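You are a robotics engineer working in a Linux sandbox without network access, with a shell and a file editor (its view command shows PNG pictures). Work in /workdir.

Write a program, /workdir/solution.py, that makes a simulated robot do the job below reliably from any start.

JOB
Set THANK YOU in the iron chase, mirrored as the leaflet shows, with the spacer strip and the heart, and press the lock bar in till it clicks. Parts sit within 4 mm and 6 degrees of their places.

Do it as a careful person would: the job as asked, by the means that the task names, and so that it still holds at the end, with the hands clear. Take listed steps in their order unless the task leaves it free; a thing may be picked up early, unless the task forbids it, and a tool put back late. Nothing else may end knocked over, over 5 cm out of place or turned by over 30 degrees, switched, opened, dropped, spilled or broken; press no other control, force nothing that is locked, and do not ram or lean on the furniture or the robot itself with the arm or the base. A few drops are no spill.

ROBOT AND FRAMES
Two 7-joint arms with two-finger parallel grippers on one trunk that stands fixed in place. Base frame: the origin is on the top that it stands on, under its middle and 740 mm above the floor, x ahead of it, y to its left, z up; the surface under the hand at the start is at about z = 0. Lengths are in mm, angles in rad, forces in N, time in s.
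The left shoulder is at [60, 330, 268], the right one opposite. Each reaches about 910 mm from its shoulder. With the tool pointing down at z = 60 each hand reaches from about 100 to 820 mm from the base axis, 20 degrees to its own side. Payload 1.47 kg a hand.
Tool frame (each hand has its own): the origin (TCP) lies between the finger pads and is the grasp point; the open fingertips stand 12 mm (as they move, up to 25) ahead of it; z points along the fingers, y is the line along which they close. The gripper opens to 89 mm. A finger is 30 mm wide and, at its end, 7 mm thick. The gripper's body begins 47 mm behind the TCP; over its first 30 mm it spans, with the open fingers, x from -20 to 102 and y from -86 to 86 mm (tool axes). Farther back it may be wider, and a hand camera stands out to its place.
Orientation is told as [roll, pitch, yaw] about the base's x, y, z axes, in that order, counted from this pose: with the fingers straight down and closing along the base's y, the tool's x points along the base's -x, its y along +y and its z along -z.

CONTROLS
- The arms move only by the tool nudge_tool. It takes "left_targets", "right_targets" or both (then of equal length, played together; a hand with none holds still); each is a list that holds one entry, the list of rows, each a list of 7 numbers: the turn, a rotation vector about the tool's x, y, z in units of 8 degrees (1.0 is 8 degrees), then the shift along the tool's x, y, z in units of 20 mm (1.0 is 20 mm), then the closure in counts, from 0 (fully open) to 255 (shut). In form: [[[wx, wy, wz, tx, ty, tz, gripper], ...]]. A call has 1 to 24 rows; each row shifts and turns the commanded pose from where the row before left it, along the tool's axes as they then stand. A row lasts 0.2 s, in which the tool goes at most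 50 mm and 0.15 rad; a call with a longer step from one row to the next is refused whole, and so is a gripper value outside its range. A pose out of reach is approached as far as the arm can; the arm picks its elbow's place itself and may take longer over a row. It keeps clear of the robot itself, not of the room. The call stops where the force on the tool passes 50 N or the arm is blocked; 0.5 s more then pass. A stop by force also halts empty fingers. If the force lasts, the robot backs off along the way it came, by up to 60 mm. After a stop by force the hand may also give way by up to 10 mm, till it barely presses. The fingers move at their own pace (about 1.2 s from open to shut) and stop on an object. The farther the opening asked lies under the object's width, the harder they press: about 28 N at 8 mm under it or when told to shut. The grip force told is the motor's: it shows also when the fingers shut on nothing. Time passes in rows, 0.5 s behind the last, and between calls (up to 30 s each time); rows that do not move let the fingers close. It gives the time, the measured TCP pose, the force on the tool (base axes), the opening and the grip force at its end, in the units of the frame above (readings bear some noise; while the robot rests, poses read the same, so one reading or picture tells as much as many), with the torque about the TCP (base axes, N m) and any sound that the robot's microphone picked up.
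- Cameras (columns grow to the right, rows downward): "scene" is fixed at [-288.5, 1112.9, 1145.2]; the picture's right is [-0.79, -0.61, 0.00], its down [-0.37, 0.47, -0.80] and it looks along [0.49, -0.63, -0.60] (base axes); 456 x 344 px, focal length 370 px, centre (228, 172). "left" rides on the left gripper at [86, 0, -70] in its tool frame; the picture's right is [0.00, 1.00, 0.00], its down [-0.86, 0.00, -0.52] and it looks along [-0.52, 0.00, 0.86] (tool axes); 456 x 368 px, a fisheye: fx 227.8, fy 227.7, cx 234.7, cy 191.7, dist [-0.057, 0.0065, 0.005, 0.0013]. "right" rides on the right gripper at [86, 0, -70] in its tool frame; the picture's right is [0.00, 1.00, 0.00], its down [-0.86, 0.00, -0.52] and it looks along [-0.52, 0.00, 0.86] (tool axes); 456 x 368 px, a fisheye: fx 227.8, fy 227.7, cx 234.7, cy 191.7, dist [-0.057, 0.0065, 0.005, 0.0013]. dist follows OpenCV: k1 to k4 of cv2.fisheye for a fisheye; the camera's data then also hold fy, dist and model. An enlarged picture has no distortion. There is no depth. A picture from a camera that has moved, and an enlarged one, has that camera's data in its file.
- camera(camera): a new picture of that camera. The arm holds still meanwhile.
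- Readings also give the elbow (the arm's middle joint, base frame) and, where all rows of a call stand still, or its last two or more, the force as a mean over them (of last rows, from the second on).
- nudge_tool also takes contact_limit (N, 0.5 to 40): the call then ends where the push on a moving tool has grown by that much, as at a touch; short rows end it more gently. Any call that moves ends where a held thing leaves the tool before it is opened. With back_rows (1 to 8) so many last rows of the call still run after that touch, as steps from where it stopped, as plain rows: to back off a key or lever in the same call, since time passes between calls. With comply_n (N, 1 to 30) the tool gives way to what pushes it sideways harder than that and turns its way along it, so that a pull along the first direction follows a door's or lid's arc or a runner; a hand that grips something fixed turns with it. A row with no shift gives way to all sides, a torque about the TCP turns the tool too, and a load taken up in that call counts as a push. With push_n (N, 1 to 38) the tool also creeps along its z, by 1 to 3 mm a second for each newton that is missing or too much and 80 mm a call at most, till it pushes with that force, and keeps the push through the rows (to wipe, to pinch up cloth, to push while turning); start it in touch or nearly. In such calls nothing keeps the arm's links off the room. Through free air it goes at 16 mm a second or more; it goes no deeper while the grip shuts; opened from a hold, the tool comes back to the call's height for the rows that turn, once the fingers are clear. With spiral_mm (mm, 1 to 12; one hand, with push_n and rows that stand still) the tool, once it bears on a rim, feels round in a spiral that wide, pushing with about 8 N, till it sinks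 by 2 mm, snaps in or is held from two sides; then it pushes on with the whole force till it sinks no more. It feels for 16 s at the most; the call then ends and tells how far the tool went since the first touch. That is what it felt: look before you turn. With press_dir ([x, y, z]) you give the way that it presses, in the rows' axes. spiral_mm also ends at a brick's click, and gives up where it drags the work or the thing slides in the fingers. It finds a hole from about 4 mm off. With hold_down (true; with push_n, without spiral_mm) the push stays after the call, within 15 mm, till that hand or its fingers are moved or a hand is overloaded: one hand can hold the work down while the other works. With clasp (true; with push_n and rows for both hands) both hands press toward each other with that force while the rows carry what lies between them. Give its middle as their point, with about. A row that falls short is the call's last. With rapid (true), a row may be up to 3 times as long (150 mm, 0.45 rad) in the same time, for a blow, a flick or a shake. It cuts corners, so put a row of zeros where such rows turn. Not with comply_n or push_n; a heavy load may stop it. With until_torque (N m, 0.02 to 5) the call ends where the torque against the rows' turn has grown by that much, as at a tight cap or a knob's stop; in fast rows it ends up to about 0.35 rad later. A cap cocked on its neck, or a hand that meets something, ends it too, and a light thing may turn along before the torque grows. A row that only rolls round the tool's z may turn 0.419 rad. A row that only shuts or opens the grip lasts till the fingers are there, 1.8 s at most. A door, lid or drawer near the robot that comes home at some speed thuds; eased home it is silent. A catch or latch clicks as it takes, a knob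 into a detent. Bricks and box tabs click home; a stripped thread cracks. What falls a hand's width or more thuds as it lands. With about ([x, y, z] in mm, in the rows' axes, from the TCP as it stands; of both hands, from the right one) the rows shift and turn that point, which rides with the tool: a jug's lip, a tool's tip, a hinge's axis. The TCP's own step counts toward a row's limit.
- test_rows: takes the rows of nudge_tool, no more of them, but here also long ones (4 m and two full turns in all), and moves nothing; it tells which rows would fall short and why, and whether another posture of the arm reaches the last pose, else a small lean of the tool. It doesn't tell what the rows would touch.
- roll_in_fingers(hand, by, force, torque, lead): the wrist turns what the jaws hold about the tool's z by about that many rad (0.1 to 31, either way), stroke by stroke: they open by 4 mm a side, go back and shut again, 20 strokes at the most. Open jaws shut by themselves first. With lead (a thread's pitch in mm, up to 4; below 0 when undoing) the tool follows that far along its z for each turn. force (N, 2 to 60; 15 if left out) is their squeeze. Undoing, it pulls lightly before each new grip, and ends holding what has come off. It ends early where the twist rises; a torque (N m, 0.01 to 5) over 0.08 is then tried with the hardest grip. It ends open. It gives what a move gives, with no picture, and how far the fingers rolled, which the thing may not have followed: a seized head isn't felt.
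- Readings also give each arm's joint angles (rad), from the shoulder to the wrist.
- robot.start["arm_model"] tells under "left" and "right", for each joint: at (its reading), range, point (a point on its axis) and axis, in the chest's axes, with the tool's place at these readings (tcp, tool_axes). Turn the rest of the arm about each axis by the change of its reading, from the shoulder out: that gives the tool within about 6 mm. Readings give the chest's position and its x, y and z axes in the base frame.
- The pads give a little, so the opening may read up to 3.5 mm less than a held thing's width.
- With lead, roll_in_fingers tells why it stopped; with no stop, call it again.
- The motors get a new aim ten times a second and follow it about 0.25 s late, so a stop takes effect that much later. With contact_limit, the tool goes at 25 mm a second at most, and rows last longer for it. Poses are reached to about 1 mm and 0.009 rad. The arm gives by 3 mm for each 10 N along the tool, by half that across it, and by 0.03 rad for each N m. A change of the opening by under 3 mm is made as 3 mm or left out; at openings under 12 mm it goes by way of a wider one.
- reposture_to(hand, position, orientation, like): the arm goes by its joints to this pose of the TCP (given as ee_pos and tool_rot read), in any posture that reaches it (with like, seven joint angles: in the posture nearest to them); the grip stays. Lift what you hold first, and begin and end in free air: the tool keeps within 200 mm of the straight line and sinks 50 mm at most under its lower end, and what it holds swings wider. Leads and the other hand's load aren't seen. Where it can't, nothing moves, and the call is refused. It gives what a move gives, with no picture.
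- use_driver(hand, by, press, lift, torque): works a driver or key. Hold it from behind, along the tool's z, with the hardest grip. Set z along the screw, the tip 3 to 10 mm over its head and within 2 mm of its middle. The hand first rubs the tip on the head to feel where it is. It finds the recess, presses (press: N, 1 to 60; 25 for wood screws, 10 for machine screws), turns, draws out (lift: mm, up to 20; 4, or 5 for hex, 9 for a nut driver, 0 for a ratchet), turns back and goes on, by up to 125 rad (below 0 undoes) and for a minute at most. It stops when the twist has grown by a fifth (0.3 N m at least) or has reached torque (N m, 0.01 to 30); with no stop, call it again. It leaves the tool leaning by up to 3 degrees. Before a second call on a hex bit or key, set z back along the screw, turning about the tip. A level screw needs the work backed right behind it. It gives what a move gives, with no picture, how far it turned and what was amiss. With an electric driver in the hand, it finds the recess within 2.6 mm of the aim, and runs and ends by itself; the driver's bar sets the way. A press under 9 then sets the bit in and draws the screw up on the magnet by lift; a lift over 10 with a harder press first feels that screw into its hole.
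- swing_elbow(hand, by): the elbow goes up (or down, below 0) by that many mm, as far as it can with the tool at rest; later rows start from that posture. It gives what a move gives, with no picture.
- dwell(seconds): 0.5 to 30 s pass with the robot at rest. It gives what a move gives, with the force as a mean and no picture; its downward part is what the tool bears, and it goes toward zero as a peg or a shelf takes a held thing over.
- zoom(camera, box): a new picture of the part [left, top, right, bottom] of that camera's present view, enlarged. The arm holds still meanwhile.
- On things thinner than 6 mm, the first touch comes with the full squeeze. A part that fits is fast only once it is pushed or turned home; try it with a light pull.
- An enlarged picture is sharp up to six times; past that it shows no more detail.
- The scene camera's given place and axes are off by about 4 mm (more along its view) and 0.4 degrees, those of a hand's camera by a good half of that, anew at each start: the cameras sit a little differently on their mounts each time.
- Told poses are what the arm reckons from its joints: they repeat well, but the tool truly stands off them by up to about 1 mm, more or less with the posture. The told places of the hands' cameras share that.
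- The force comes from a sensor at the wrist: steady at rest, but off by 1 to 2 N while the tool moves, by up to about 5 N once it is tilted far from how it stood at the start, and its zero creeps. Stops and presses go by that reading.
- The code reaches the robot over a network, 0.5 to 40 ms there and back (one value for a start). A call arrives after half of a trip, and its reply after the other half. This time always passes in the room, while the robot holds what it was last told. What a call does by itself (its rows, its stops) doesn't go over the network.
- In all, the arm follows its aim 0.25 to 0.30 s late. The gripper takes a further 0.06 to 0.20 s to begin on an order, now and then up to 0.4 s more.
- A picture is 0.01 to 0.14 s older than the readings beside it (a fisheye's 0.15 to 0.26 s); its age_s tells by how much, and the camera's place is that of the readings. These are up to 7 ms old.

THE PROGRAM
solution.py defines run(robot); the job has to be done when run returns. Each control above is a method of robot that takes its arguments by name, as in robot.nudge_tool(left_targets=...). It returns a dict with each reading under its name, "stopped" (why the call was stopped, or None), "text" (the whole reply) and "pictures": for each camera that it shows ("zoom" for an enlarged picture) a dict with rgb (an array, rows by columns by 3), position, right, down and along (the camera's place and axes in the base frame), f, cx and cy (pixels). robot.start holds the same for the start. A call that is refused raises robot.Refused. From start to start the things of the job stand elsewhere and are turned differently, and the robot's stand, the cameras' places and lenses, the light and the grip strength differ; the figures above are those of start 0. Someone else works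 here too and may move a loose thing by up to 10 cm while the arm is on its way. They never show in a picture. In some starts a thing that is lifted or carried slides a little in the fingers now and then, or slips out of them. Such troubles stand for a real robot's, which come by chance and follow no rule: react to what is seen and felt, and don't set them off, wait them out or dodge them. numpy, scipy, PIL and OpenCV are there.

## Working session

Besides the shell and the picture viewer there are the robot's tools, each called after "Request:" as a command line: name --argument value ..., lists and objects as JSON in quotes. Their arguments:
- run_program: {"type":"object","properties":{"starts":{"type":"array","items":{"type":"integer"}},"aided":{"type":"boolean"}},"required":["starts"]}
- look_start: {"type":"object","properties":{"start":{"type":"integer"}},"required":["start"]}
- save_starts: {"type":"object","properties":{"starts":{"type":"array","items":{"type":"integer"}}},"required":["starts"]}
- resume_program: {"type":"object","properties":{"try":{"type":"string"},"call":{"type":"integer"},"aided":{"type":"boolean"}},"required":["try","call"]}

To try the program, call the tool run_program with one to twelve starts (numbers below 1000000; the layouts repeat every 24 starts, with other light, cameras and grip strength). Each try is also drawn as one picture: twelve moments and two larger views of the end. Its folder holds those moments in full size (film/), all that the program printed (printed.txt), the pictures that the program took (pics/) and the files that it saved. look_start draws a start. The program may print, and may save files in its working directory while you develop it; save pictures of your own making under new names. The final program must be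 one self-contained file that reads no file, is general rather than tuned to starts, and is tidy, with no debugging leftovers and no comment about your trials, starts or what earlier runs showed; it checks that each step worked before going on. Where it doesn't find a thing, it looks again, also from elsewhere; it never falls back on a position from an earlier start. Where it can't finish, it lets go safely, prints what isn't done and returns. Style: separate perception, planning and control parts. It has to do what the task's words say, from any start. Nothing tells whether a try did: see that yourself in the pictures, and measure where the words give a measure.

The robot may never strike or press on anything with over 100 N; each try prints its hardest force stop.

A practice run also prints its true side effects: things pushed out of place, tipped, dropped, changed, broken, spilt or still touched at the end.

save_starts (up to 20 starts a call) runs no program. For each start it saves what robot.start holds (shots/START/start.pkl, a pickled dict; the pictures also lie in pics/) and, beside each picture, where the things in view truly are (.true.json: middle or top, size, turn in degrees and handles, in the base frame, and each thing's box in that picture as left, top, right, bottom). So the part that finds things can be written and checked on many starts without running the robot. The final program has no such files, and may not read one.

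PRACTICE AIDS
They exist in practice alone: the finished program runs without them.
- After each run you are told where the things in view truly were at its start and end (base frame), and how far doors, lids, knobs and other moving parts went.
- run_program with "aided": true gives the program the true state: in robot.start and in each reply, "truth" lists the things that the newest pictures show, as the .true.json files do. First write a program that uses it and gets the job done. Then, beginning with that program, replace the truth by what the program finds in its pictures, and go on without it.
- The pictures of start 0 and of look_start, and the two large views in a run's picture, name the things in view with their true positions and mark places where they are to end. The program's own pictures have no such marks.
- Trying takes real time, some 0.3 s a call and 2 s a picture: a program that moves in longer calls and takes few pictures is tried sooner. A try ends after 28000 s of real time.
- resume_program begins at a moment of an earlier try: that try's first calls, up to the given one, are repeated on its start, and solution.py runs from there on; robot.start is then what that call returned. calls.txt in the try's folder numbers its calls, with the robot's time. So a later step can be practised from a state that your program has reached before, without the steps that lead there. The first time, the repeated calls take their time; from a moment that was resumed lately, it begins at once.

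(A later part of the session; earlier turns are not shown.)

```bash
cd /workdir && wc -l src/*.py && cat src/f_job.py
```

```text
   273 src/a_geometry.py
   293 src/b1_fitting.py
   624 src/b2_search.py
   151 src/c_kinematics.py
   559 src/d_planning.py
   152 src/e_control.py
   597 src/f_job.py
  2649 total


# =============================================================================
# The job
# =============================================================================

MOST_TRIES = 36             # for one part


class Job:
    def __init__(self, robot):
        self.hands = {side: Hand(robot, side) for side in ("left", "right")}
        self.cameras = {side: Camera(robot, hand) for side, hand in self.hands.items()}
        self.world = World([hand.arm.base for hand in self.hands.values()])
        self.planner = Planner(self.world, [arm for hand in self.hands.values()
                                            for arm in hand.arms.values()])
        self.active = self.hands["left"]
        self.drawn = set()          # blocks that have been drawn home and not lifted since
        self.chase_unclear = False
        self.locked = False

    # ------------------------------------------------------------- getting about

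    def other(self, hand):
        return self.hands["right" if hand.side == "left" else "left"]

    def check_load(self, hand):
        """Notes where a part fell, if it has left the fingers."""
        if hand.part and not hand.holds():
            shape, frame = hand.part, hand.part_pose()
            hand.part = hand.grasp = None
            self.world.lose(shape, frame[:3, 3])
            raise Trouble(f"the {shape.name} slipped out")

    def way(self, hand, before, stops, boxes, carried):
        """A route to the first stop that the arm can take after the poses `before`, and from
        which it can go on to the other stops."""
        for route in self.planner.routes(hand.arm, [hand.aim, *before][-1], hand.joints[6],
                                         stops[0], boxes, carried):
            if hand.can_follow(before, route, stops[1:]):
                return route
        self.planner.failures[hand.arm].append(stops[-1])
        raise Trouble("the arm does not get there")

    def travel(self, hand, *stops):
        """Brings the tool to the first of the stops."""
        arrived = hand.follow(self.way(hand, [], stops, hand.boxes(), hand.part))
        if arrived:
            hand.raise_elbow()
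        self.check_load(hand)
        if not arrived:
            self.planner.failures[hand.arm].append(stops[-1])
            raise Trouble("the arm was held up")

    def unwind(self, hand):
        """Goes by the joints to a plain posture: where the arm is, or else nearer to its side."""
        hand.shift(max(250 - hand.pose[2, 3], 0) * Z)
        arm, yaw = hand.arm, tool_yaw(hand.pose)
        for azimuth in np.linspace(arm.polar(hand.pose[:3, 3])[1], arm.outward, 4):
            if hand.pose[2, 3] < 170 or hand.reposture(arm.plain(azimuth, yaw)):
                return

    def go_aside(self, hand, radius, height):
        """Swings the hand out to its own side, if it can without spinning the tool."""
        for loosen in (lambda: None, lambda: hand.shift(40 * (X + Z)), lambda: self.unwind(hand)):
            loosen()
            yaw = tool_yaw(hand.aim) - hand.arm.polar(hand.aim[:3, 3])[1]
            for spin in (0, 1.5, -1.5, np.pi):
                with suppress(Trouble):
                    return self.travel(hand, hand.arm.aside(radius, height, yaw + spin))
        raise Trouble("the arm does not get out of the way")

    def change_tuck(self, hand, tuck):
        if hand.arm.tuck != tuck:
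            self.go_aside(hand, 300, 180)
            if not all(map(hand.reposture, hand.arms[tuck].turnover(hand.joints))):
                raise Trouble("the wrist does not turn over")

    def park(self, hand):
        self.change_tuck(hand, 0)
        if distance(hand.pose, hand.arm.aside(480, 340, 0))[0] > 30:
            self.go_aside(hand, 480, 340)

    def use(self, arm):
        """Makes room for the arm and gives it the posture that is needed; gives its hand."""
        hand = self.active = self.hands[arm.side]
        try:
            self.park(self.other(hand))
        except Trouble:
            self.park(hand)
            self.park(self.other(hand))
        self.change_tuck(hand, arm.tuck)
        if hand.wound and not hand.part:
            self.unwind(hand)
        return hand

    def go_to_look(self, target, eyes):
        """Brings a camera to one of the eyes; gives that camera, or None."""
        for arm, tool in self.planner.viewpoints(target, eyes, self.active.arm)[:10]:
            with suppress(Trouble):
                self.use(arm).set_opening(FULLY_OPEN)
                self.travel(self.active, tool)
                return self.cameras[arm.side]

    # ------------------------------------------------------------- finding things

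    def sightings(self, camera, top, thorough):
        world = self.world
        top = top.without(world.leaflet_boxes())
        return camera.find_parts(top, world.robot_boxes(top.eye), world.supports,
                                 world.things(*STRIPS), thorough)

    def survey(self, thorough):
        """Looks the whole table over from above, each hand on its own side."""
        world, tops, sightings = self.world, [], []
        for side, span in product(self.hands, (165, 495)):
            y = np.sign(self.hands[side].arm.base[1]) * span
            with suppress(Trouble):
                hand, camera = self.use(self.hands[side].arms[0]), self.cameras[side]
                hand.set_opening(FULLY_OPEN)
                lookout = tool_pose((400, y, 470), np.pi, 0.12) @ pose(-CAMERA_IN_TOOL[:3, 3])
                self.travel(hand, lookout)
                camera.calibrate()
                tops.append(camera.top_view((10, y - 270), (620, y + 270)))
                if not world.seated:
                    world.mat = find_mat(tops) or world.mat
                    world.leaflet = world.mat and find_leaflet(tops, world.mat) or world.leaflet
                if world.mat:
                    sightings += self.sightings(camera, tops[-1], thorough)
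        world.take_in(sightings)

    def look_around(self, point, wanted):
        """Looks at the table around a point; a wanted block may lie anyhow there."""
        world = self.world
        camera = self.go_to_look(point * (1, 1, 0), [
            (point[0] + dx, point[1] + dy, 310)
            for dx, dy in ((0, 0), (70, 0), (140, 0), (-70, 0), (70, 90), (70, -90))])
        if camera:
            top = camera.top_view(point[:2] - 170, point[:2] + 170)
            world.take_in(self.sightings(camera, top, True))
            if wanted.relief and not world.knows(wanted):
                known = world.loose_boxes() + world.leaflet_boxes() + world.robot_boxes(top.eye)
                if world.knows(CHASE):
                    known += placed(world.chase, chase_boxes()[1:] + world.contents())
                world.take_in(camera.find_tumbled(top, wanted, known))

    def search(self, shape):
        """Looks for a part where it was lost, then over the whole table, then bit by bit."""
        world = self.world
        if shape in world.lost:
            self.look_around(world.lost[shape], shape)
        if not world.knows(shape):
            self.survey(thorough=True)
        points = np.array(list(product((220.0, 450.0), range(-560, 561, 280), [0])))
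        order = np.argsort(np.linalg.norm(points - world.lost.get(shape, MEETINGS.mean(0)), axis=1))
        for point in points[order] if world.mat else []:
            if not world.knows(shape):
                self.look_around(point, shape)
        if not world.knows(shape):
            raise DeadEnd(f"the {shape.name} is nowhere to be seen")

    def find(self, shape):
        """Makes sure that the world has a pose for the part that is good enough to plan with."""
        world = self.world
        if not world.knows(shape):
            self.search(shape)
        if shape in world.glimpsed:
            world.glimpsed.remove(shape)
            if shape is CHASE:
                self.look_at_chase()
            elif world.misfit(shape) < 2:
                self.check_seats([shape])
            elif shape.face and upper_axis(world.loose[shape])[2] == 0:
                self.find_face(shape)

    def inspect(self, camera, shape, guess):
        """Measures a loose part from where the hand stands."""
        frame = camera.measure(shape, guess, self.world.supports, self.world.things(shape))
        if frame is None or self.world.bare_floor(shape, frame):
            self.world.refute(shape, guess[:3, 3])
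            raise Trouble(f"the {shape.name} is not where it was")
        self.world.loose[shape] = frame

    def look_from(self, target, offsets):
        """Brings a camera to one of the offsets from the target; gives that camera."""
        camera = self.go_to_look(target, [target + offset for offset in offsets])
        if camera is None:
            raise Trouble("no camera gets near enough")
        return camera

    def look_down_at(self, target):
        return self.look_from(target, [(dx, dy, 200) for dx, dy in (
            (0, 0), (50, 0), (-50, 0), (0, 50), (0, -50), (100, 0), (-100, 0))])

    def find_face(self, shape):
        """Looks at one of the two sides that may be the face of a part that lies on a side."""
        frame = self.world.loose[shape]
        face = frame[:3, 2]
        offsets = [175 * Z + 125 * sign * face + shift * np.cross(face, Z)
                   for sign in (1, -1) for shift in (0, 50, -50)]
        self.inspect(self.look_from(frame[:3, 3], offsets), shape, frame)

    def measure_chase(self, hand, from_above):
        world, camera = self.world, self.cameras[hand.side]
        boxes = grown(placed(hand.pose, hand.load_boxes()) + world.loose_boxes(), 1.5)
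        return camera.measure_chase(world.chase, world.contents(), boxes, from_above)

    def look_at_chase(self):
        """Measures the chase from above; gives the camera, which stays there."""
        world = self.world
        camera = self.look_down_at(world.chase[:3, 3])
        frame = self.measure_chase(camera.hand, from_above=True)
        if frame is None:
            world.refute(CHASE, world.chase[:3, 3])
            raise Trouble("the chase is not where it was")
        world.chase = frame
        return camera

    def confirm_chase(self, hand):
        """Measures the chase from just over it.

        Little of it may show there, so if that fails again after a new look from above, the hand
        goes on by feel.
        """
        frame = self.measure_chase(hand, from_above=False)
        failed_before, self.chase_unclear = self.chase_unclear, frame is None
        if frame is not None:
            self.world.chase = frame
        elif not failed_before:
            self.world.glimpsed.add(CHASE)
            raise Trouble("the chase may have moved")

    def check_grasp(self, hand):
        """Measures how the part sits in the fingers."""
        self.check_load(hand)
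        grasp = self.cameras[hand.side].measure_held(hand.part, hand.grasp)
        if grasp is None:
            raise Trouble(f"the {hand.part.name} does not sit in the fingers as it should")
        hand.grasp = grasp

    # ------------------------------------------------------------- handling parts

    def approach(self, shape):
        """Brings a hand over the part and measures it from there; gives the transfer to make,
        or None if there is no way to take the part."""
        world = self.world
        for _ in range(4):
            options = self.planner.transfers(shape, world.loose[shape])
            if not options:
                return None
            plan = options[0]
            hand, tool = self.use(plan.arm), plan.frame @ plan.grasp
            hand.set_opening(max(plan.opening, 50))
            self.travel(hand, standoff(plan.frame, plan.grasp), tool)
            self.planner.failures[plan.arm].append(tool)
            self.inspect(self.cameras[hand.side], shape, plan.frame)
            self.planner.failures[plan.arm].pop()
            frame = world.loose[shape]
            shift, angle = distance(frame, plan.frame)
            still = self.planner.pickups(plan.arm, shape, frame, [(plan.grasp, 0.0)])
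            if still and shift < 12 and angle < 0.2:
                plan, tool = replace(still[0], goal=plan.goal), frame @ plan.grasp
                self.way(hand, [tool, pose(45 * Z) @ tool], self.planner.stops(shape, plan),
                         hand.boxes() + placed(inverse(plan.grasp), shape.boxes), shape)
                return plan
        raise Trouble(f"the {shape.name} does not stay in place")

    def pick(self, hand, shape, plan):
        tool, up = plan.frame @ plan.grasp, plan.frame[:3, :3] @ upper_axis(plan.frame)
        hand.set_opening(plan.opening)
        if not (hand.follow([pose(40 * up) @ tool, pose(24 * up) @ tool], 15)
                and hand.feel([tool], 5.0, 4.0) and hand.grip(shape, plan.grasp)):
            hand.part = hand.grasp = None
            hand.set_opening(plan.opening)
            hand.shift(STANDOFF * up)
            self.world.refute(shape, plan.frame[:3, 3])
            self.planner.failures[plan.arm].append(tool)
            raise Trouble(f"the fingers missed the {shape.name}")
        del self.world.loose[shape]
        self.drawn.discard(shape)
        hand.follow([pose(10 * up) @ hand.aim, pose(10 * up + 35 * Z) @ hand.aim], 12)
        self.check_load(hand)

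    def drag(self, shape, slide):
        """Moves a part over the ground with the shut fingertips."""
        hand, tool = self.bring_fingertips(slide.pokes, f"no fingertips reach the {shape.name}")
        hand.feel([pose(10 * Z) @ tool], 4.0, 5.0)
        if not hand.feel([pose(-6 * Z) @ tool], 3.0, 1.5):
            hand.shift(3 * Z * (not slide.on_top))
            hand.follow([move @ hand.aim for move in slide.moves], 3.0,
                        **({"push_n": 4.0} if slide.on_top else {"contact_limit": 8.0}))
        hand.shift(STANDOFF * Z, 12)
        self.world.lose(shape, (slide.moves[-1] @ self.world.loose[shape])[:3, 3])

    def draw_out(self, shape):
        """Slides a part out of a tight spot; where that cannot be done, it is looked for anew."""
        point = self.world.loose[shape][:3, 3]
        slide = self.planner.way_out(shape, self.active.arm)
        if slide is None:
            self.world.refute(shape, point)
            raise Trouble(f"there is no way to take the {shape.name}")
        self.drag(shape, slide)

    def put_down(self, hand, goal):
        """Sets the held part down on the mat, by feel."""
        shape = hand.part
        self.travel(hand, pose(45 * Z) @ goal @ hand.grasp, goal @ hand.grasp)
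        with suppress(Trouble):
            self.check_grasp(hand)
        self.check_load(hand)
        free = hand.feel([pose(8 * Z) @ goal @ hand.grasp], 5.0, 5.0)
        self.check_load(hand)
        if not free and hand.part_pose()[2, 3] > goal[2, 3] + 11:
            hand.shift(35 * Z)
            self.world.blocked.append(goal)
            raise Trouble(f"something lies where the {shape.name} was to go")
        hand.feel([pose(-1.5 * Z) @ goal @ hand.grasp], 4.0, 1.5)
        self.check_load(hand)
        self.world.loose[shape] = hand.release(14)
        hand.shift(STANDOFF * Z)

    def stage(self, hand):
        """Sets the held part down where it can be taken up again."""
        goal = self.planner.resting_place(hand.arm, hand.part, hand.grasp)
        if goal is None:
            raise Trouble(f"no place for the {hand.part.name}")
        self.put_down(hand, goal)

    def pass_over(self, giver):
        """The other hand takes the strip by the side that is to be up, and sets it down."""
        shape, taker = giver.part, self.other(giver)
        offer, grasp = self.planner.meeting(shape, giver.side, giver.grasp)
        self.travel(giver, offer)
        self.check_grasp(giver)
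        frame = giver.part_pose()
        taker.set_opening(grip_width(shape, grasp) + 30)
        self.travel(taker, frame @ grasp @ pose(-150 * Z), frame @ grasp)
        taker.follow([frame @ grasp @ pose(-STANDOFF * Z)], 25)
        frame = self.cameras[taker.side].measure_offered(
            shape, frame, placed(giver.pose, grown(finger_boxes(giver.opening), 4.0)))
        taken = (frame is not None and taker.follow([frame @ grasp @ pose(-30 * Z)], 15)
                 and taker.feel([frame @ grasp], 5.0, 4.0) and taker.grip(shape, grasp))
        leaver = giver if taken else taker
        leaver.part = leaver.grasp = None
        leaver.set_opening(55)
        leaver.follow([leaver.aim @ pose(-150 * Z)], 25)
        self.use(self.other(leaver).arm)
        if not taken:
            raise Trouble(f"the other hand missed the {shape.name}")
        self.stage(taker)

    def over_slot(self, hand, offset, dip=0.0):
        """The tool's pose with its part at an offset from the slot, its right end dipped."""
        return self.world.chase @ pose(offset) @ slot_of(hand.part) @ turn(dip * Y) @ hand.grasp

    def offset(self, hand):
        """Where the held part is, counted from its slot."""
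        return (inverse(self.world.chase @ slot_of(hand.part)) @ hand.part_pose())[:3, 3]

    def sink(self, hand, spot, height, dip=0.0):
        """Lowers the held part by feel; tells whether it got about as far down as asked."""
        limit = 8.0 if hand.part is LOCK_BAR else 4.0
        if not hand.feel([self.over_slot(hand, (*spot[:2], height), dip)], limit, 2.0):
            self.check_load(hand)
            if self.offset(hand)[2] > max(height + 3, 7):
                return False
            hand.shift(1.0 * Z)
        return True

    def slide(self, hand, axis, back):
        """Slides the held part along an axis of the chase till it touches, then a little back."""
        direction = self.world.chase[:3, axis]
        hand.feel([pose((4.5 - self.offset(hand)[axis]) * direction) @ hand.aim], 4.0, 0.7)
        self.check_load(hand)
        hand.shift(-back * direction)

    def lower(self, hand, height):
        """Brings the held part down beside its neighbours, and up to them.

        A part with little room first rides just over the rim till it touches the far side of
        its gap; the spacer, which has rim at both ends, dips its right end for that.
        """
        shape, spot = hand.part, self.planner.entry(hand.part)
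        dip = SPACER_DIP * (shape is SPACER)
        hand.follow([self.over_slot(hand, spot + 29 * Z, dip)], 10)
        if any(shape is line[-1] for line in LINES):
            axis = int(shape is LOCK_BAR)
            if not self.sink(hand, spot, RIM_HEIGHT + (0 if dip else 2), dip):
                return False
            self.slide(hand, axis, PLAY[axis] / 2)
            spot = self.offset(hand)
        if not self.sink(hand, spot, height):
            return False
        if shape.relief:
            self.slide(hand, 1, 0.5)
            self.slide(hand, 0, 0.3)
        return True

    def seat(self, hand):
        """Puts the held part in its slot, measuring both from just above it."""
        shape, entry = hand.part, self.planner.entry(hand.part)
        self.travel(hand, *(self.over_slot(hand, entry + height * Z) for height in (HOVER, 8)))
        for _ in range(3):
            self.check_grasp(hand)
            self.confirm_chase(hand)
            height, = self.planner.release_heights(shape, [hand.grasp])
            if height == np.inf:
                raise Trouble(f"the {shape.name} has slid too far in the fingers")
            if np.linalg.norm(self.offset(hand) - entry - HOVER * Z) < 8:
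                if self.lower(hand, height + 0.3):
                    self.world.loose[shape] = pose(-self.offset(hand)[2] * Z) @ hand.release(4.5)
                    self.world.glimpsed.add(shape)
                    hand.shift(35 * self.world.chase[:3, 2], 10)
                    return
                hand.shift((HOVER - self.offset(hand)[2]) * self.world.chase[:3, 2], 10)
            hand.follow([self.over_slot(hand, entry + HOVER * Z)], 15)
        self.world.glimpsed |= {CHASE, *self.world.seated}
        self.drawn.clear()
        self.planner.failures[hand.arm].append(self.over_slot(hand, entry + 8 * Z))
        raise Trouble(f"the {shape.name} does not go in")

    def bring_fingertips(self, pokes, complaint):
        """Brings shut fingertips over the first poke that they get to: (hand, tool pose)."""
        for arm, tool in pokes[:10]:
            with suppress(Trouble):
                hand = self.use(arm)
                hand.set_opening(0)
                self.travel(hand, pose(45 * Z) @ tool, tool)
                return hand, tool
        raise Trouble(complaint)

    def touch_down(self, y, height, yaws):
        """Sets shut fingertips on what lies at about that height on the bed's middle line."""
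        world = self.world
        spot = world.chase @ pose((0, y, BED_Z + height))
        hand, tool = self.bring_fingertips(self.planner.pokes(spot, yaws, self.active.arm),
                                           "the fingertips do not reach into the chase")
        tool = inverse(world.chase) @ tool
        self.confirm_chase(hand)
        hand.feel([world.chase @ pose(14 * Z) @ tool], 4.0, 5.0)
        hand.feel([world.chase @ pose(-6 * Z) @ tool], 3.0, 1.5)
        return hand

    def push_spacer(self, gap):
        """Pushes the spacer, and with it the first line, up to the head.

        The fingers' flat narrow sides do it just over the floor, where they cannot tip it.
        """
        world, touching = self.world, slot_of(SPACER)[1, 3] - SPACER.half[1] - FINGER_HALF_WIDTH
        y = max(touching - gap - 5, (touching - gap + FINGER_HALF_WIDTH - BED[1]) / 2)
        hand = self.touch_down(y, 0.0, (np.pi / 2, -np.pi / 2))
        _, ahead, up = world.chase[:3, :3].T
        near = pose((touching - y - 4) * ahead) @ hand.aim
        for lift in (2.0, 3.5, 5.0):
            hand.shift((lift - (hand.aim - near)[:3, 3] @ up) * up)
            if hand.feel([pose(lift * up) @ near], 4.0, 2.0):
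                hand.feel([pose(9 * ahead) @ hand.aim], 4.0, 0.7)
                break
        hand.shift(-4 * ahead)
        hand.shift(STANDOFF * up, 12)
        world.loose[SPACER] = world.chase @ slot_of(SPACER)
        world.glimpsed.add(SPACER)

    def press_bar(self):
        """Presses the lock bar down, and notes if it clicks."""
        world = self.world
        clicks = sum(hand.clicks for hand in self.hands.values())
        y = slot_of(LOCK_BAR)[1, 3] + world.seated[LOCK_BAR][1]
        hand = self.touch_down(y, LOCK_BAR.size[2], (0, np.pi))
        up = world.chase[:3, 2]
        self.locked = (sum(hand.clicks for hand in self.hands.values()) > clicks
                       or hand.press(-up, PRESS_LIMIT))
        hand.shift(STANDOFF * up, 10)
        if not self.locked:
            self.check_seats([LOCK_BAR])
            raise Trouble("the lock bar does not click")

    def to_draw(self, shape):
        return not self.locked and shape not in self.drawn and self.world.askew(shape)

    def draw_home(self, shape):
        """Slides an askew block up to its neighbour and to the head."""
        self.drawn.add(shape)
        self.world.glimpsed.add(shape)
        if slide := self.planner.way_in(shape, self.active.arm):
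            self.drag(shape, slide)
            self.check_seats([shape])

    def check_seats(self, shapes):
        """Looks from above where parts have come to lie; each counts as set if that is its slot."""
        world, camera = self.world, self.look_at_chase()
        for shape in shapes:
            world.seated.pop(shape, None)
            self.inspect(camera, shape,
                         world.chase @ pose(0.4 * self.planner.entry(shape)) @ slot_of(shape))
            if world.misfit(shape) > 1 or self.to_draw(shape):
                world.glimpsed.discard(shape)
                raise Trouble(f"the {shape.name} does not lie right in its slot")
            world.count_as_set(shape)

    # ------------------------------------------------------------- the whole

    def transfer(self, shape):
        """Takes the part and brings it nearer to its slot; tells whether it is in the chase now."""
        plan = self.approach(shape)
        if plan is None:
            guess = self.world.loose[shape]
            self.inspect(self.look_down_at(guess[:3, 3]), shape, guess)
            plan = self.approach(shape)
        if plan is None:
            self.draw_out(shape)
            return False
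        hand = self.active
        self.pick(hand, shape, plan)
        if plan.goal is not None:
            self.put_down(hand, plan.goal)
        elif shape in STRIPS and upper_axis(plan.frame)[2] < 1:
            self.pass_over(hand)
        else:
            self.seat(hand)
            return True
        return False

    def advance(self, shape):
        """Does the next thing that a part needs to come to its slot."""
        world = self.world
        self.find(shape)
        if shape in world.seated:
            return
        if self.locked:
            raise DeadEnd(f"the {shape.name} is out of place in the locked chase")
        if self.to_draw(shape):
            self.draw_home(shape)
        elif (shape is SPACER and world.spacer_gap() is not None) or self.transfer(shape):
            if shape is SPACER and world.spacer_gap() is not None:
                self.push_spacer(world.spacer_gap())
            self.check_seats(STEPS[-2::-1] if shape is STEPS[-2] else [shape])

    def empty_hands(self):
        """Sets down whatever the hands hold: at a good place, or else where they are."""
        for hand in self.hands.values():
            for _ in range(8):
                with suppress(Trouble):
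                    if hand.part:
                        self.stage(hand)
            if hand.part:
                hand.feel([pose(-hand.pose[2, 3] * Z) @ hand.aim], 4.0, 4.0)
                if hand.part.corners(hand.part_pose())[:, 2].min() > 40:
                    raise DeadEnd(f"there is no safe place to let go of the {hand.part.name}")
                self.world.lose(hand.part, hand.release(14)[:3, 3])
                hand.shift(STANDOFF * Z)

    def withdraw(self):
        """Leaves both hands empty and clear of the work."""
        with suppress(DeadEnd):
            self.empty_hands()
            for hand in (self.active, self.other(self.active)):
                with suppress(Trouble):
                    self.park(hand)

    def to_do(self):
        return [shape for shape in STEPS if shape not in self.world.seated]

    def run(self):
        self.survey(thorough=False)
        if not all(map(self.world.knows, (*BLOCKS.values(), *STRIPS, CHASE))):
            self.survey(thorough=True)
        tries = Counter()
        while self.to_do() or not self.locked:
            shape = (self.to_do() or STEPS[-1:])[0]
            tries[shape] += 1
            if tries[shape] > MOST_TRIES:
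                raise DeadEnd(f"the {shape.name} does not come to its place")
            try:
                self.find(CHASE)
                if doubtful := [one for one in self.world.seated if one in self.world.glimpsed]:
                    self.check_seats(doubtful)
                elif self.to_do():
                    self.advance(shape)
                else:
                    self.press_bar()
                    self.check_seats(STEPS)
            except Trouble as trouble:
                print(f"Again: {trouble}.")
                self.empty_hands()


def run(robot):
    job = Job(robot)
    try:
        job.run()
        print("THANK YOU is set and locked.")
    except (DeadEnd, robot.Refused) as reason:
        left = [shape.name for shape in job.to_do()] + ["the click"] * (not job.locked)
        print(f"Not done: {', '.join(left)}; {reason}.")
    finally:
        job.withdraw()
```

```bash
cd /workdir && cat src/b2_search.py
```

```text
class TopView:
    """Pictures taken from one place, laid side by side as a plan of the level `height`.

    Columns run along the base's x and rows against its y, so nothing is mirrored.
    """
    MM = 2.0

    def __init__(self, views, low, high, height=26.0, boxes=()):
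        self.views, self.height, self.boxes = views, height, boxes
        self.eye = views[0].eye
        self.origin = np.array([low[0], high[1]], float)
        columns, rows = ((np.array(high) - low) / self.MM).astype(int)
        cells = np.stack(np.meshgrid(np.arange(columns), np.arange(rows)), -1)
        grid, self.table = self.place(cells), self.place(cells, 0.0).reshape(-1, 3)
        self.rgb = np.zeros((rows, columns, 3), np.float32)
        self.valid = np.zeros((rows, columns), bool)
        for view in views:
            pixels = view.project(grid)
            shown = view.shows(pixels)
            blur = 0.35 * self.MM * view.pixels_per_mm(grid[rows // 2, columns // 2])
            rgb = sample(cv2.GaussianBlur(view.rgb, (0, 0), np.clip(blur, 0.4, 4)), pixels)
            both = shown & self.valid
            if both.sum() > 100:
                rgb *= np.median((self.rgb[both] + 2) / (rgb[both] + 2), axis=0)
            self.rgb[shown & ~both] = rgb[shown & ~both]
            self.valid |= shown
        self.valid &= ~hidden(grid.reshape(-1, 3), self.eye, boxes).reshape(rows, columns)
        self.tones = np.sqrt(self.rgb + 4)

    def place(self, pixels, height=None):
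        """Where a thing at the given height is, if it shows at these pixels."""
        flat = self.origin + np.asarray(pixels) * (self.MM, -self.MM)
        points = np.concatenate([flat, np.full(flat[..., :1].shape, self.height)], -1)
        if height is None:
            return points
        return self.eye + (points - self.eye) * (height - self.eye[2]) / (self.height - self.eye[2])

    def behind(self, boxes):
        """The pixels at which one of the boxes stands in front of the table."""
        return hidden(self.table, self.eye, boxes).reshape(self.valid.shape)

    def without(self, boxes):
        """A copy in which the table behind the boxes is left out."""
        other = copy(self)
        other.valid = self.valid & ~self.behind(boxes)
        return other

    def green(self):
        red, green, _ = cv2.split(self.rgb)
        return self.valid & (green > 1.25 * red + 4)


def kernel(width, height):
    return np.ones((int(height / TopView.MM) | 1, int(width / TopView.MM) | 1), np.uint8)


def morph(mask, operation, width, height):
    return cv2.morphologyEx(mask.astype(np.uint8), operation, kernel(width, height),
                            borderType=cv2.BORDER_CONSTANT, borderValue=0) > 0


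def find_mat(tops):
    """The mat as a pose and half its size, or None."""
    points = np.vstack([top.place(np.argwhere(morph(top.green(), cv2.MORPH_OPEN, 30, 30))[:, ::-1],
                                  MAT_TOP)[:, :2] for top in tops])
    if len(points) < 1000:
        return None
    cells = np.round((points - points.min(0)) / 10).astype(int)
    coarse = np.zeros(cells.max(0) + 1, np.uint8)
    coarse[tuple(cells.T)] = 1
    _, labels, stats, _ = cv2.connectedComponentsWithStats(coarse)
    areas = stats[labels[tuple(cells.T)], cv2.CC_STAT_AREA]
    middle, size, angle = cv2.minAreaRect(points[areas > 0.2 * areas.max()].astype(np.float32))
    return (pose((*middle, MAT_TOP / 2), rotation(np.radians(angle) * Z)),
            np.array([*size, MAT_TOP]) / 2)


def find_leaflet(tops, mat):
    """The leaflet's foot, a long strip of bare paper behind the mat: its x and its two ends."""
    strips = [np.zeros((0, 3))]
    for top in tops:
        red, _, blue = cv2.split(top.rgb + 1)
        bare = top.valid & ~top.green()
        on_mat = morph(morph(top.green(), cv2.MORPH_OPEN, 20, 20), cv2.MORPH_CLOSE, 200, 200)
        wood = bare & ~on_mat & morph(on_mat, cv2.MORPH_DILATE, 80, 80)
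        if wood.sum() > 500:
            paper = bare & (blue / red > 1.26 * np.percentile((blue / red)[wood], 40)) & (red > 40)
            strip = morph(morph(paper, cv2.MORPH_CLOSE, 0, 6), cv2.MORPH_OPEN, 6, 170)
            strips.append(top.place(np.argwhere(strip)[:, ::-1], 0.0))
    points = np.vstack(strips)
    points = points[points[:, 0] > mat[0][0, 3] + mat[1][:2].min()]
    if len(points) > 100:
        x, y, _ = points[points[:, 0] < points[:, 0].min() + 20].T
        return x.min(), min(y.min(), y.max() - LEAFLET_WIDTH), max(y.max(), y.min() + LEAFLET_WIDTH)


def scan(top, image, rate, count):
    """The best places for a pattern at any turn: (value, pixel, heading), best first.

    `rate` gives the value at each pixel of an image in which the pattern runs along the rows.
    """
    side = int(np.hypot(*image.shape))
    middle = np.array(image.shape[::-1]) / 2
    usable = morph(top.valid, cv2.MORPH_ERODE, 6, 6).astype(np.float32)
    found = []
    for degrees in range(0, 180, 3):
        warp = cv2.getRotationMatrix2D(middle, -degrees, 1)
        warp[:, 2] += side / 2 - middle
        values = rate(*(cv2.warpAffine(layer, warp, (side, side)) for layer in (image, usable)))
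        for _ in range(3):
            _, value, _, at = cv2.minMaxLoc(values)
            cv2.circle(values, at, 15, -1e3, -1)
            found.append((value, cv2.invertAffineTransform(warp) @ (*at, 1), np.radians(degrees)))
    best = []
    for value, at, angle in sorted(found, key=lambda entry: -entry[0]):
        if len(best) < count and all(np.linalg.norm(at - other) > 16
                                     or abs(np.sin(angle - turned)) > 0.3
                                     for _, other, turned in best):
            best.append((value, at, angle))
    return best


def shifted(image, right, down):
    """The image as seen from that many mm farther right and down."""
    return np.roll(image, (-round(down / TopView.MM), -round(right / TopView.MM)), (0, 1))


def mean(image, width, height):
    return cv2.blur(image, kernel(width, height).shape[::-1])


def scan_bright_rectangles(top, image, length, widths, count):
    def rate(turned, usable):
        sides = []
        for right, down, span, gaps in ((0, 1, (0.9 * length, 0), widths),
                                        (1, 0, (0, 0.8 * min(widths)), [length])):
            slope = cv2.Sobel(turned, -1, right, down, scale=0.25) * usable
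            slope = mean(slope / (abs(slope) + 1.5), *span)
            rise, fall = (cv2.dilate(sign * slope, kernel(8 * right, 4 * down)) for sign in (1, -1))
            sides.append(np.max([np.minimum(shifted(rise, -right * gap / 2, -down * gap / 2),
                                            shifted(fall, right * gap / 2, down * gap / 2))
                                 for gap in gaps], 0))
        return sides[0] + 0.5 * sides[1]
    return scan(top, image, rate, count)


def colours(views, frame, points):
    """The colours at some of a part's points, from the picture that shows most of them."""
    pixels = [view.project(apply(frame, points)) for view in views]
    best = np.argmax([view.shows(at).sum() for view, at in zip(views, pixels)])
    shown = views[best].shows(pixels[best])
    return 1 + sample(views[best].rgb, pixels[best][None])[0][shown if shown.sum() > 2 else ...]


def best_fit(views, shape, guesses, reach, **options):
    return max((fit_shape(views, shape, guess, reach, **options) for guess in guesses),
               key=lambda fit: fit.score)


def spread(frame, reach, heights=(0,)):
    """Poses around a frame, shifted in its own plane and to the given heights."""
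    steps = (0, -reach, reach)
    return [frame @ pose(shift) for shift in product(steps, steps, heights)]


def label_strength(views, frame):
    """How much the place of the chase's label looks like brass, from 0 to 1."""
    points = [(x, y, CHASE.half[2]) for x in (-23, -19, -15, 15, 19, 23) for y in (60, 62, 64)]
    red, _, blue = np.median(colours(views, frame, points), axis=0)
    return np.clip((red - blue) / (red + 30), 0, 1)


def find_chase(top):
    """Looks for the dark rim, and takes the end with the brass label for the head."""
    def rate(turned, usable):
        x, y = (CHASE.half[:2] + BED) / 2
        long, short = mean(turned * usable, 2 * x, 10), mean(turned * usable, 10, 2 * y)
        walls = [shifted(long, 0, y), shifted(long, 0, -y), shifted(short, x, 0),
                 shifted(short, -x, 0)]
        return sum(walls) + 2 * np.min(walls, 0)
    valley = cv2.morphologyEx(top.tones[..., 1], cv2.MORPH_BLACKHAT, kernel(36, 36))
    (_, at, angle), = scan(top, np.tanh(valley / 2.5), rate, 1)
    guess = pose(top.place(at, MAT_TOP + CHASE.size[2]) - CHASE.half[2] * Z, rotation(angle * Z))
    away = unit((guess[:3, 3] - top.eye) * (1, 1, 0))
    fit = best_fit(top.views, CHASE, [pose(k * away) @ guess for k in (0, 4, 8)], 6.0,
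                   boxes=top.boxes, slack=(10, 10, 4, 0.08, 0.08, 0.3))
    guess = max((fit.frame, fit.frame @ turn(np.pi * Z)),
                key=lambda frame: label_strength(top.views, frame))
    return fit_shape(top.views, CHASE, guess, boxes=top.boxes, slack=(4, 4, 4, 0.05, 0.05, 0.1))


def fit_whole_chase(views, guess, contents, boxes):
    """The best fit for the chase near the guess, at any height and tilt."""
    level = pose((*guess[:2, 3], MAT_TOP + CHASE.half[2]), rotation(heading(guess) * Z))
    options = dict(contents=contents, boxes=boxes, slack=(5, 5, 4, 0.05, 0.05, 0.1))
    fit = best_fit(views, CHASE, spread(guess, 2.5), 3.0, **options)
    if fit.score < 0.75:
        guesses = [fit.frame, *spread(guess, 5, (-3, 3)), *spread(level, 5, (0, -MAT_TOP))]
        fit = best_fit(views, CHASE, guesses, 3.5, **options)
    return best_fit(views, CHASE, spread(fit.frame, 1.2), 1.5, **options)


def refit_chase(views, guess, contents, boxes):
    """The best fit for the chase a few mm from the guess, at about the same height and tilt."""
    def best(reach, rise, tilt):
        fits = [fit_shape(views, CHASE, start, contents=contents, boxes=boxes,
                          slack=(give, give, rise, tilt, tilt, give / 45))
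                for start in spread(guess, reach) for give in (0.3, 2.0)]
        return max(fits, key=lambda fit: fit.score - 0.05 * distance(fit.frame, guess)[0])

    fit = best(2.0, 0.15, 3e-4)
    if fit.score < 0.6 and (wider := best(4.0, 0.6, 0.004)).score > 0.65:
        fit = wider
    return fit if distance(fit.frame, guess)[0] < 6 else Fit(guess, 0.0)


def top_colour(shape, views, frame, across=0.55):
    """The colour of a part's upper side, or, with `across` over 1, of what lies beside it."""
    up = upper_axis(frame)
    along = np.eye(3)[np.argmax(shape.half * (up == 0))]
    line = np.outer(np.linspace(-0.88, 0.88, 32), along) + up
    return np.percentile(colours(views, frame, (line + across * np.cross(up, along)) * shape.half),
                         60, axis=0)


def blueness(shape, views, frame):
    """Blue over red on a part's upper side: about 0.4 on a block, 0.7 on the spacer, 1 on steel."""
    red, _, blue = top_colour(shape, views, frame) + top_colour(shape, views, frame, -0.55)
    return blue / red


def ends_show(shape, views, frame):
    """Whether a strip's colour stops at both its ends, unlike that of a stretch of bare table."""
    steps = np.outer(np.arange(5, 20, 2), X)
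    for end in (1, -1):
        edge = (upper_axis(frame) + end * X) * shape.half
        inner, outer = (np.median(colours(views, frame, edge + k * steps), 0) for k in (1, -1))
        if abs(np.log(inner / outer)).max() < 0.25:
            return False
    return True


def looks_like(shape, views, frame):
    """Whether the part's upper side has the colours that it should have."""
    if shape is CHASE:
        return label_strength(views, frame) > 0.25
    up = upper_axis(frame)
    if shape.relief and up[2] < 1:
        return blueness(shape, views, frame) < 0.6
    if shape.relief:
        points = PATCH[np.all(abs(PATCH) < shape.half - 2, -1)] + shape.half[2] * Z
        glyph = on_glyph(shape, points)
        dark = np.median(colours(views, frame, points[glyph] + shape.relief * Z), axis=0)
        light = np.percentile(colours(views, frame, points[~glyph]), 75, axis=0)
        greyer = (dark[2] + 8) / (dark[0] + 8) - light[2] / light[0]
        return light[0] > 1.5 * light[2] and greyer > (-0.05 if light[0] > 1.25 * dark[0] else 0.2)
    red, green, blue = np.maximum(*(top_colour(shape, views, frame, k) for k in (-0.55, 0.55)))
    outside = 1 + 3.5 / (shape.half @ abs(np.cross(up, X)))
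    for sign in (1, -1):
        beside = top_colour(shape, views, frame, sign * outside)
        on_steel = shape is SPACER and beside.max() < 1.25 * beside.min()
        if blue < 1.15 * beside[2] and not on_steel:
            return False
    return green < 1.25 * red and (blue > 0.7 * red if shape is LOCK_BAR else blue < 0.98 * red)


def settled(shape, frame, up, plane, eye):
    """The pose on a plane, side `up` on top, that looks from the eye about like the frame."""
    top = frame[:3, 3] + shape.half @ abs(upper_axis(frame)) * Z
    eye, top = apply(inverse(plane), [eye, top])
    x, y, _ = eye + (top - eye) * (2 * shape.half @ abs(up) - eye[2]) / (top[2] - eye[2])
    return plane @ pose((x, y, 0), rotation(heading(inverse(plane) @ frame) * Z)) @ lying(shape, up)


def fit_block(views, shape, guess, supports, boxes):
    """The best fit for a block near the guess: level on its support, unless tilted fits better."""
    rests = [settled(shape, guess, Z, plane, views[0].eye) for plane in supports(shape, guess)]
    flat = dict(boxes=boxes, slack=(6, 6, 1, 0.01, 0.01, 0.3))
    level = best_fit(views, shape, rests, 3.0, **flat)
    if level.score < 0.8:
        nearby = [frame for rest in rests for frame in spread(rest, 3.5)]
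        level = best_fit(views, shape, nearby, 2.5, **flat)
    free = best_fit(views, shape, [guess, level.frame], 3.0, boxes=boxes,
                    slack=(6, 6, 6, 0.3, 0.3, 0.3))
    return free if free.score > level.score + 0.04 else level


def fit_strip(views, shape, guess, supports, props, boxes):
    """The best fit for the spacer or the lock bar, lying on any of its long sides near the guess.

    `supports` gives the planes on which a part may rest at a pose; if it fits on none of them,
    it may lie or lean on one of the boxes `props`.
    """
    def rests(frame, shifts, stances):
        sides = (Z, Y, -Z, -Y)[:4 if shape.face else 2]
        for plane, up, shift, (pitch, lift) in product(supports(shape, frame), sides, shifts,
                                                       stances):
            across = np.cross(up, X)
            yield (settled(shape, frame, up, plane @ pose(lift * Z), views[0].eye)
                   @ pose(shift * across, rotation(pitch * across)))

    def merit(fit):
        intrudes = gaps([fit.frame], shape.boxes, [TABLE, *boxes])[0] < -4
        return fit.evidence + 20 * looks_like(shape, views, fit.frame) - 40 * intrudes

    def best(frames, reach):
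< truncated lines 309-355 >
...np.meshgrid(np.arange(-56.0, 57), np.arange(-56.0, 57), [0]), -1)[:, :, 0]
DIRECTIONS = 12


def best_view(views, spot):
    return max(views, key=lambda view: view.shows(view.project(spot + PATCH[::3, ::3])).sum())


@cache
def face_patterns(only):
    """One or every block's face at every turn, on a 2 mm grid: its key, pattern and area."""
    keys, patterns, areas = [], [], []
    for shape in [only] if only else BLOCKS.values():
        blurred = cv2.GaussianBlur(face_picture(shape), (0, 0), 8)
        for angle in np.radians(np.arange(0, 180 if shape.reversible else 360, 12)):
            local = PATCH[10:-10, 10:-10] @ rotation(angle * Z)
            area = (abs(local[..., :2]) < shape.half[:2]).all(-1).ravel()
            pattern = -sample(blurred, 8 * (shape.half[:2] + local[..., :2] * (1, -1))).ravel()
            keys.append((shape, angle))
            patterns.append(unit((pattern - pattern[area].mean()) * area))
            areas.append(area)
    return keys, np.array(patterns, np.float32), np.array(areas, np.float32)


def identify_block(views, spot, supports, boxes, only=None):
    """Which block's face, level or tilted, shows near the spot: (shape, fit) or None."""
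    view = best_view(views, spot)
    feature = cv2.GaussianBlur(view.tones @ np.float32([1, 0, -0.4]), (0, 0),
                               np.clip(0.7 * view.pixels_per_mm(spot), 0.3, 6))
    keys, patterns, areas = face_patterns(only)
    matches = []
    for tilt in [0 * X] + [0.38 * rotation(k * np.pi / 4 * Z) @ X for k in range(8)]:
        plane = pose(spot, rotation(tilt))
        patch = sample(feature, view.project(apply(plane, PATCH)))
        windows = np.lib.stride_tricks.sliding_window_view(patch - patch.mean(), (29, 29))
        windows = windows.reshape(-1, 29 * 29).T
        variance = areas @ windows ** 2 - (areas @ windows) ** 2 / areas.sum(1, keepdims=True)
        likeness = patterns @ windows / np.sqrt(variance + 0.1 * areas.sum(1, keepdims=True))
        for k in np.argsort(-likeness.max(1))[:3]:
            (shape, angle), (row, column) = keys[k], divmod(likeness[k].argmax(), 21)
            middle = PATCH[row + 14, column + 14] - (shape.half[2] + shape.relief / 2) * Z
            matches.append((likeness[k].max(), shape, plane @ pose(middle, rotation(angle * Z))))
    matches.sort(key=lambda match: -match[0])
    matches = [match for k, match in enumerate(matches) if match[0] > 0.5
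               and [other[1] for other in matches[:k]].count(match[1]) < (4 if only else 2)]
    fits = [(likeness, shape, fit_block(views, shape, guess, supports, boxes))
            for likeness, shape, guess in matches[:5]]
    fits = [entry for entry in fits if looks_like(entry[1], views, entry[2].frame)]
    if fits:
        return max(fits, key=lambda entry: entry[0] + 2 * entry[2].score)[1:]


def block_spots(top, skip):
    """Places with dark strokes and edges that run all ways, outside the pixels to skip."""
    red, usable = top.tones[..., 0], morph(top.valid & ~skip, cv2.MORPH_ERODE, 4, 4)
    slope = (cv2.Sobel(red, -1, 1, 0) + 1j * cv2.Sobel(red, -1, 0, 1)) / 4
    strength = np.clip(abs(slope) - 0.5, 0, 1.5) * usable
    direction = strength * np.exp(2j * np.angle(slope))
    stroke = cv2.morphologyEx(red, cv2.MORPH_BLACKHAT, kernel(40, 40))
    stroke = np.clip(stroke - 1, 0, 1) * (usable & ~morph(top.green(), cv2.MORPH_DILATE, 4, 4))
    strength, along, across, stroke = (cv2.GaussianBlur(layer, (0, 0), 11 / top.MM) for layer in
                                       (strength, direction.real, direction.imag, stroke))
    busy = np.sqrt(np.maximum(strength - np.hypot(along, across), 0) * np.minimum(stroke, 0.3))
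    spots = []
    while len(spots) < 16 and busy.max() > 0.24:
        at = cv2.minMaxLoc(busy)[3]
        spots.append(top.place(at, 28.0))
        cv2.circle(busy, at, int(30 / top.MM), 0, -1)
    return spots


@cache
def aspects(shape):
    """A block at all turns, seen from 200 mm above: a list of (turn, cells, weights).

    The cells are those of SQUARE that its edges cross, counted from the middle, in a stack with
    one layer for each direction of an edge.
    """
    found = []
    for k, z in enumerate(np.linspace(0.996, -0.996, 280)):
        eye = rotation(2.4 * k * Z) @ (np.sqrt(1 - z * z), 0, z)
        edges = visible_edges(shape, 200 * eye)[::2]
        for angle in np.radians(np.arange(0, 360, 12)) if z > 0.2 or eye[1] > -0.05 else []:
            axes = rotation(angle * Z) @ rotation(unit(np.cross(eye, Z)) * np.arccos(z))
            points, (dx, dy, _) = edges.points @ axes.T, axes @ edges.tangents.T
            x, y = np.round(points[:, :2] / (1 - points[:, 2:] / 200)).T
            layer = np.round(np.arctan2(dy, dx) / np.pi * DIRECTIONS) % DIRECTIONS
            cells = (layer * len(SQUARE) + y) * len(SQUARE) + x
            found.append((axes, cells.astype(int), np.hypot(dx, dy) / np.hypot(dx, dy).sum()))
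    return found


def edge_layers(view, plane):
    """For each direction, how much each cell of SQUARE looks like such an edge of a block."""
    tones = cv2.GaussianBlur(view.tones, (0, 0), 0.5 * view.pixels_per_mm(plane[:3, 3]))
    patch = sample(tones, view.project(apply(plane, SQUARE)))
    slope = cv2.Sobel(patch, -1, 1, 0) + 1j * cv2.Sobel(patch, -1, 0, 1)
    warmth, near = np.log(patch[..., 0] / patch[..., 2]), np.ones((3, 3))
    warm = cv2.dilate(np.clip(warmth / max(np.percentile(warmth, 96), 0.1), 0, 1), near)
    for k in range(DIRECTIONS):
        turned = slope * np.exp(-1j * np.pi * k / DIRECTIONS)
        across, along = np.linalg.norm([turned.imag, turned.real], axis=3)
        step = np.maximum(across - 2 * along, 0)
        yield cv2.blur(cv2.dilate(warm * step / (step + 1.2), near), near.shape)


def fit_tumbled(views, shape, guess, boxes):
    """The best fit for a block near the guess at any tilt; of like turns, the one nearest to it."""
    def merit(fit):
        return (fit.evidence + 20 * looks_like(shape, views, fit.frame)
                + 1.5 * np.sum(fit.frame[:3, :3] * guess[:3, :3]))

    view = best_view(views, guess[:3, 3])
    toward = unit(view.eye - guess[:3, 3])
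    plane = pose(guess[:3, 3], rotation(unit(np.cross(Z, toward)) * np.arccos(toward[2])))
    layers, shifts = np.ravel(list(edge_layers(view, plane))), SQUARE[40:-40:2, 40:-40:2]
    middles = (shifts - SQUARE[0, 0]).astype(int).reshape(-1, 3) @ (1, len(SQUARE), 0)
    matches = []
    for axes, cells, weights in aspects(shape):
        values = (layers[middles[:, None] + cells] @ weights - 0.15) * len(cells) ** 0.3
        matches.append((values.max(), pose(shifts.reshape(-1, 3)[values.argmax()], axes)))
    options = dict(boxes=boxes, slack=(8, 8, 8, 0.3, 0.3, 0.3))
    rough = [fit_shape([view], shape, plane @ frame, 3.5, **options)
             for _, frame in sorted(matches, key=lambda match: -match[0])[:80]]
    return max((fit_shape(views, shape, fit.frame @ turn(np.pi * axis), 1.5, **options)
                for fit in sorted(rough, key=merit)[-3:] for axis in (0 * X, X, Y, Z)), key=merit)


def warm_spots(top, skip):
    """Places with the colour of a block's bare wood, outside the pixels to skip."""
    red, _, blue = cv2.split(cv2.GaussianBlur(top.rgb, (0, 0), 1.0) + 6)
    warmth = cv2.morphologyEx(np.maximum(np.log(red / blue), 0), cv2.MORPH_TOPHAT, kernel(80, 80))
    warmth = mean(warmth * (top.valid & ~skip & (red > 1.6 * blue)), 20, 20)
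    spots = []
    while len(spots) < 4 and warmth.max() > 0.2:
        at = cv2.minMaxLoc(warmth)[3]
        spots.append(top.place(at, 22.0))
        cv2.circle(warmth, at, int(35 / top.MM), 0, -1)
    return spots


class Camera:
    """The camera on one hand.  It takes pictures where the hand stands and never moves it."""

    def __init__(self, robot, hand):
        self.robot, self.hand = robot, hand
        self.lens = robot.start["pictures"][hand.side]
        self.mount_error = None

    def zoom(self, points):
        """An enlarged picture that shows the points, as far as they are in sight."""
        lens, error = self.lens, np.eye(4) if self.mount_error is None else self.mount_error
        local = apply(inverse(self.hand.pose @ CAMERA_IN_TOOL @ error), points)
        angle = np.arctan2(np.hypot(local[:, 0], local[:, 1]), local[:, 2]).clip(0, 1.4)
        radius = angle * np.polyval([*lens["dist"][::-1], 1], angle ** 2)
        pixels = lens["f"] * radius[:, None] * unit(local[:, :2]) + (lens["cx"], lens["cy"])
        size = np.array(lens["rgb"].shape[1::-1])
        low = np.clip(pixels.min(0), 0, size - 30)
        high = np.clip(pixels.max(0), low + 30, size)
        reply = self.robot.zoom(camera=self.hand.side, box=[*low.tolist(), *high.tolist()])
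        return View(reply["pictures"]["zoom"], error)

    def own_boxes(self):
        """The parts of the hand that may hide things."""
        return placed(self.hand.pose, grown(finger_boxes(self.hand.opening), 1.2)
                      + [box((-22, -90, -90), (22, 90, -46))])

    def calibrate(self):
        """Finds how the camera sits on its mount, unless that is known; the fingers are open."""
        if self.mount_error is None:
            view = self.zoom(apply(self.hand.pose, CORNERS * (20, 60, 15) + 4 * Z))
            self.mount_error = camera_mount_error(view, self.hand.pose, self.hand.opening)

    def top_view(self, low, high, tiles=2):
        xs, ys = (np.linspace(low[k], high[k], tiles + 1) for k in (0, 1))
        views = [self.zoom([(x, y, 20) for x in np.linspace(x0 - 10, x1 + 10, 3)
                            for y in np.linspace(y0 - 10, y1 + 10, 3)])
                 for x0, x1 in zip(xs, xs[1:]) for y0, y1 in zip(ys, ys[1:])]
        return TopView(views, low, high, boxes=self.own_boxes())

    def close_views(self, shape, frame, margin):
        """One picture of a block, or one of each half of a long part."""
        corners = CORNERS * (shape.half + margin)
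        if shape.relief:
            return [self.zoom(apply(frame, corners))]
        return [self.zoom(apply(frame, corners * (0.55, 1, 1) + 0.45 * end * corners[-1] * X))
                for end in (1, -1)]

    def find_parts(self, top, robot, supports, props, thorough):
        """Sightings (shape, fit) in a top view, outside the `robot`'s boxes."""
        skip = top.behind(robot)
        found, chase = find_strips(top, supports, props), find_chase(top)
        if chase.score > 0.55 and looks_like(CHASE, top.views, chase.frame):
            found.append((CHASE, chase))
            skip |= top.behind(grown(placed(chase.frame, chase_boxes()[1:]), 2))
        for spot in block_spots(top, skip):
            match = identify_block(top.views, spot, supports, top.boxes)
            if thorough and (not match or match[1].score < 0.8):
                view = self.zoom(spot + 45 * CORNERS * (1, 1, 0.3))
                match = identify_block([view], spot, supports, top.boxes)
            found += [match] if match else []
        return [(shape, fit) for shape, fit in found if fit.score > 0.55]

    def find_tumbled(self, top, shape, known):
        """Sightings of a block that lies anyhow in a top view, beside the `known` boxes."""
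        found = []
        for spot in warm_spots(top, top.behind(grown(known, 2))):
            views = [self.zoom(spot + 50 * CORNERS * (1, 1, 0.3))]
            fit = fit_tumbled(views, shape, pose(spot, TOOL_DOWN), known + top.boxes)
            if fit.score > 0.73 and fit.count > 25 and looks_like(shape, views, fit.frame):
                found.append((shape, fit))
        return found

    def measure(self, shape, guess, supports, others):
        """The pose of a part that lies near the guess, among the boxes `others`, or None."""
        views, boxes = self.close_views(shape, guess, 18), others + self.own_boxes()
        if shape in STRIPS:
            fit = fit_strip(views, shape, guess, supports, others, boxes)
            flipped = fit.frame @ turn(np.pi * X)
            if not any(face_shows(shape, apply(inverse(frame), views[0].eye))
                       for frame in (fit.frame, flipped)) and flipped[:3, 2] @ guess[:3, 2] > 0:
                fit.frame = flipped
        elif upper_axis(guess)[2] < 1:
            fit = fit_tumbled(views, shape, guess, boxes)
        else:
            fits = [fit_block(views, shape, guess, supports, boxes)]
            if fits[0].score < 0.85:
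                spot = guess[:3, 3] * (1, 1, 0) + 29 * Z
                match = identify_block(views, spot, supports, boxes, shape)
                fits += [match[1]] if match else []
            fit = fit_shape(views, shape, max(fits, key=lambda fit: fit.score).frame, 1.2,
                            boxes=boxes, slack=(10, 10, 10, 0.01, 0.01, 0.5))
            if fit.score < 0.75:
                tumbled = fit_tumbled(views, shape, guess, boxes)
                fit = tumbled if tumbled.score > max(fit.score + 0.1, 0.78) else fit
        if fit.score > 0.62 and looks_like(shape, views, fit.frame):
            frame = nearest_twin(shape, fit.frame, guess)
            upside_down = not shape.face and upper_axis(frame).sum() < 0
            return frame @ turn(np.pi * X * upside_down)

    def measure_held(self, shape, grasp):
        """The tool's pose in the frame of the part that it holds, or None if that is unclear."""
        guess, boxes = self.hand.pose @ inverse(grasp), self.own_boxes()
        views = self.close_views(shape, guess, 7)
        across = abs(grasp[:3, 1])
        slack = np.r_[3 - 1.5 * across, 0.01 + 0.15 * across]
        fit = fit_shape(views, shape, guess, boxes=boxes, slack=slack)
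        if fit.score < 0.8:
            slides = [guess @ pose(grasp[:3, :3] @ (x, 0, z), rotation(angle * across))
                      for x in (-10, -5, 0, 5, 10) for z in (0, 4) for angle in (-0.2, 0, 0.2)]
            fit = max([fit] + [fit_shape(views, shape, slide, 3.0, boxes=boxes, slack=slack)
                               for slide in slides], key=lambda one: one.evidence)
        if fit.score > 0.55:
            return inverse(fit.frame) @ self.hand.pose

    def measure_offered(self, shape, guess, boxes):
        """The pose of a strip that the other hand holds out, or None."""
        fit = best_fit(self.close_views(shape, guess, 12), shape, spread(guess, 4.0), 3.5,
                       boxes=boxes + self.own_boxes(), slack=(4, 4, 2, 0.02, 0.03, 0.05))
        return fit.frame if fit.score > 0.5 else None

    def measure_chase(self, guess, contents, boxes, from_above):
        """The chase's pose near the guess, or None.

        Only from above does enough of it show to tell its height and tilt.
        """
        views = self.close_views(CHASE, guess, (10, 10, 0))
        fit = (fit_whole_chase if from_above else refit_chase)(views, guess, grown(contents, 1.5),
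                                                               boxes + self.own_boxes())
        return fit.frame if fit.score > (0.6 if from_above else 0.42) else None
```

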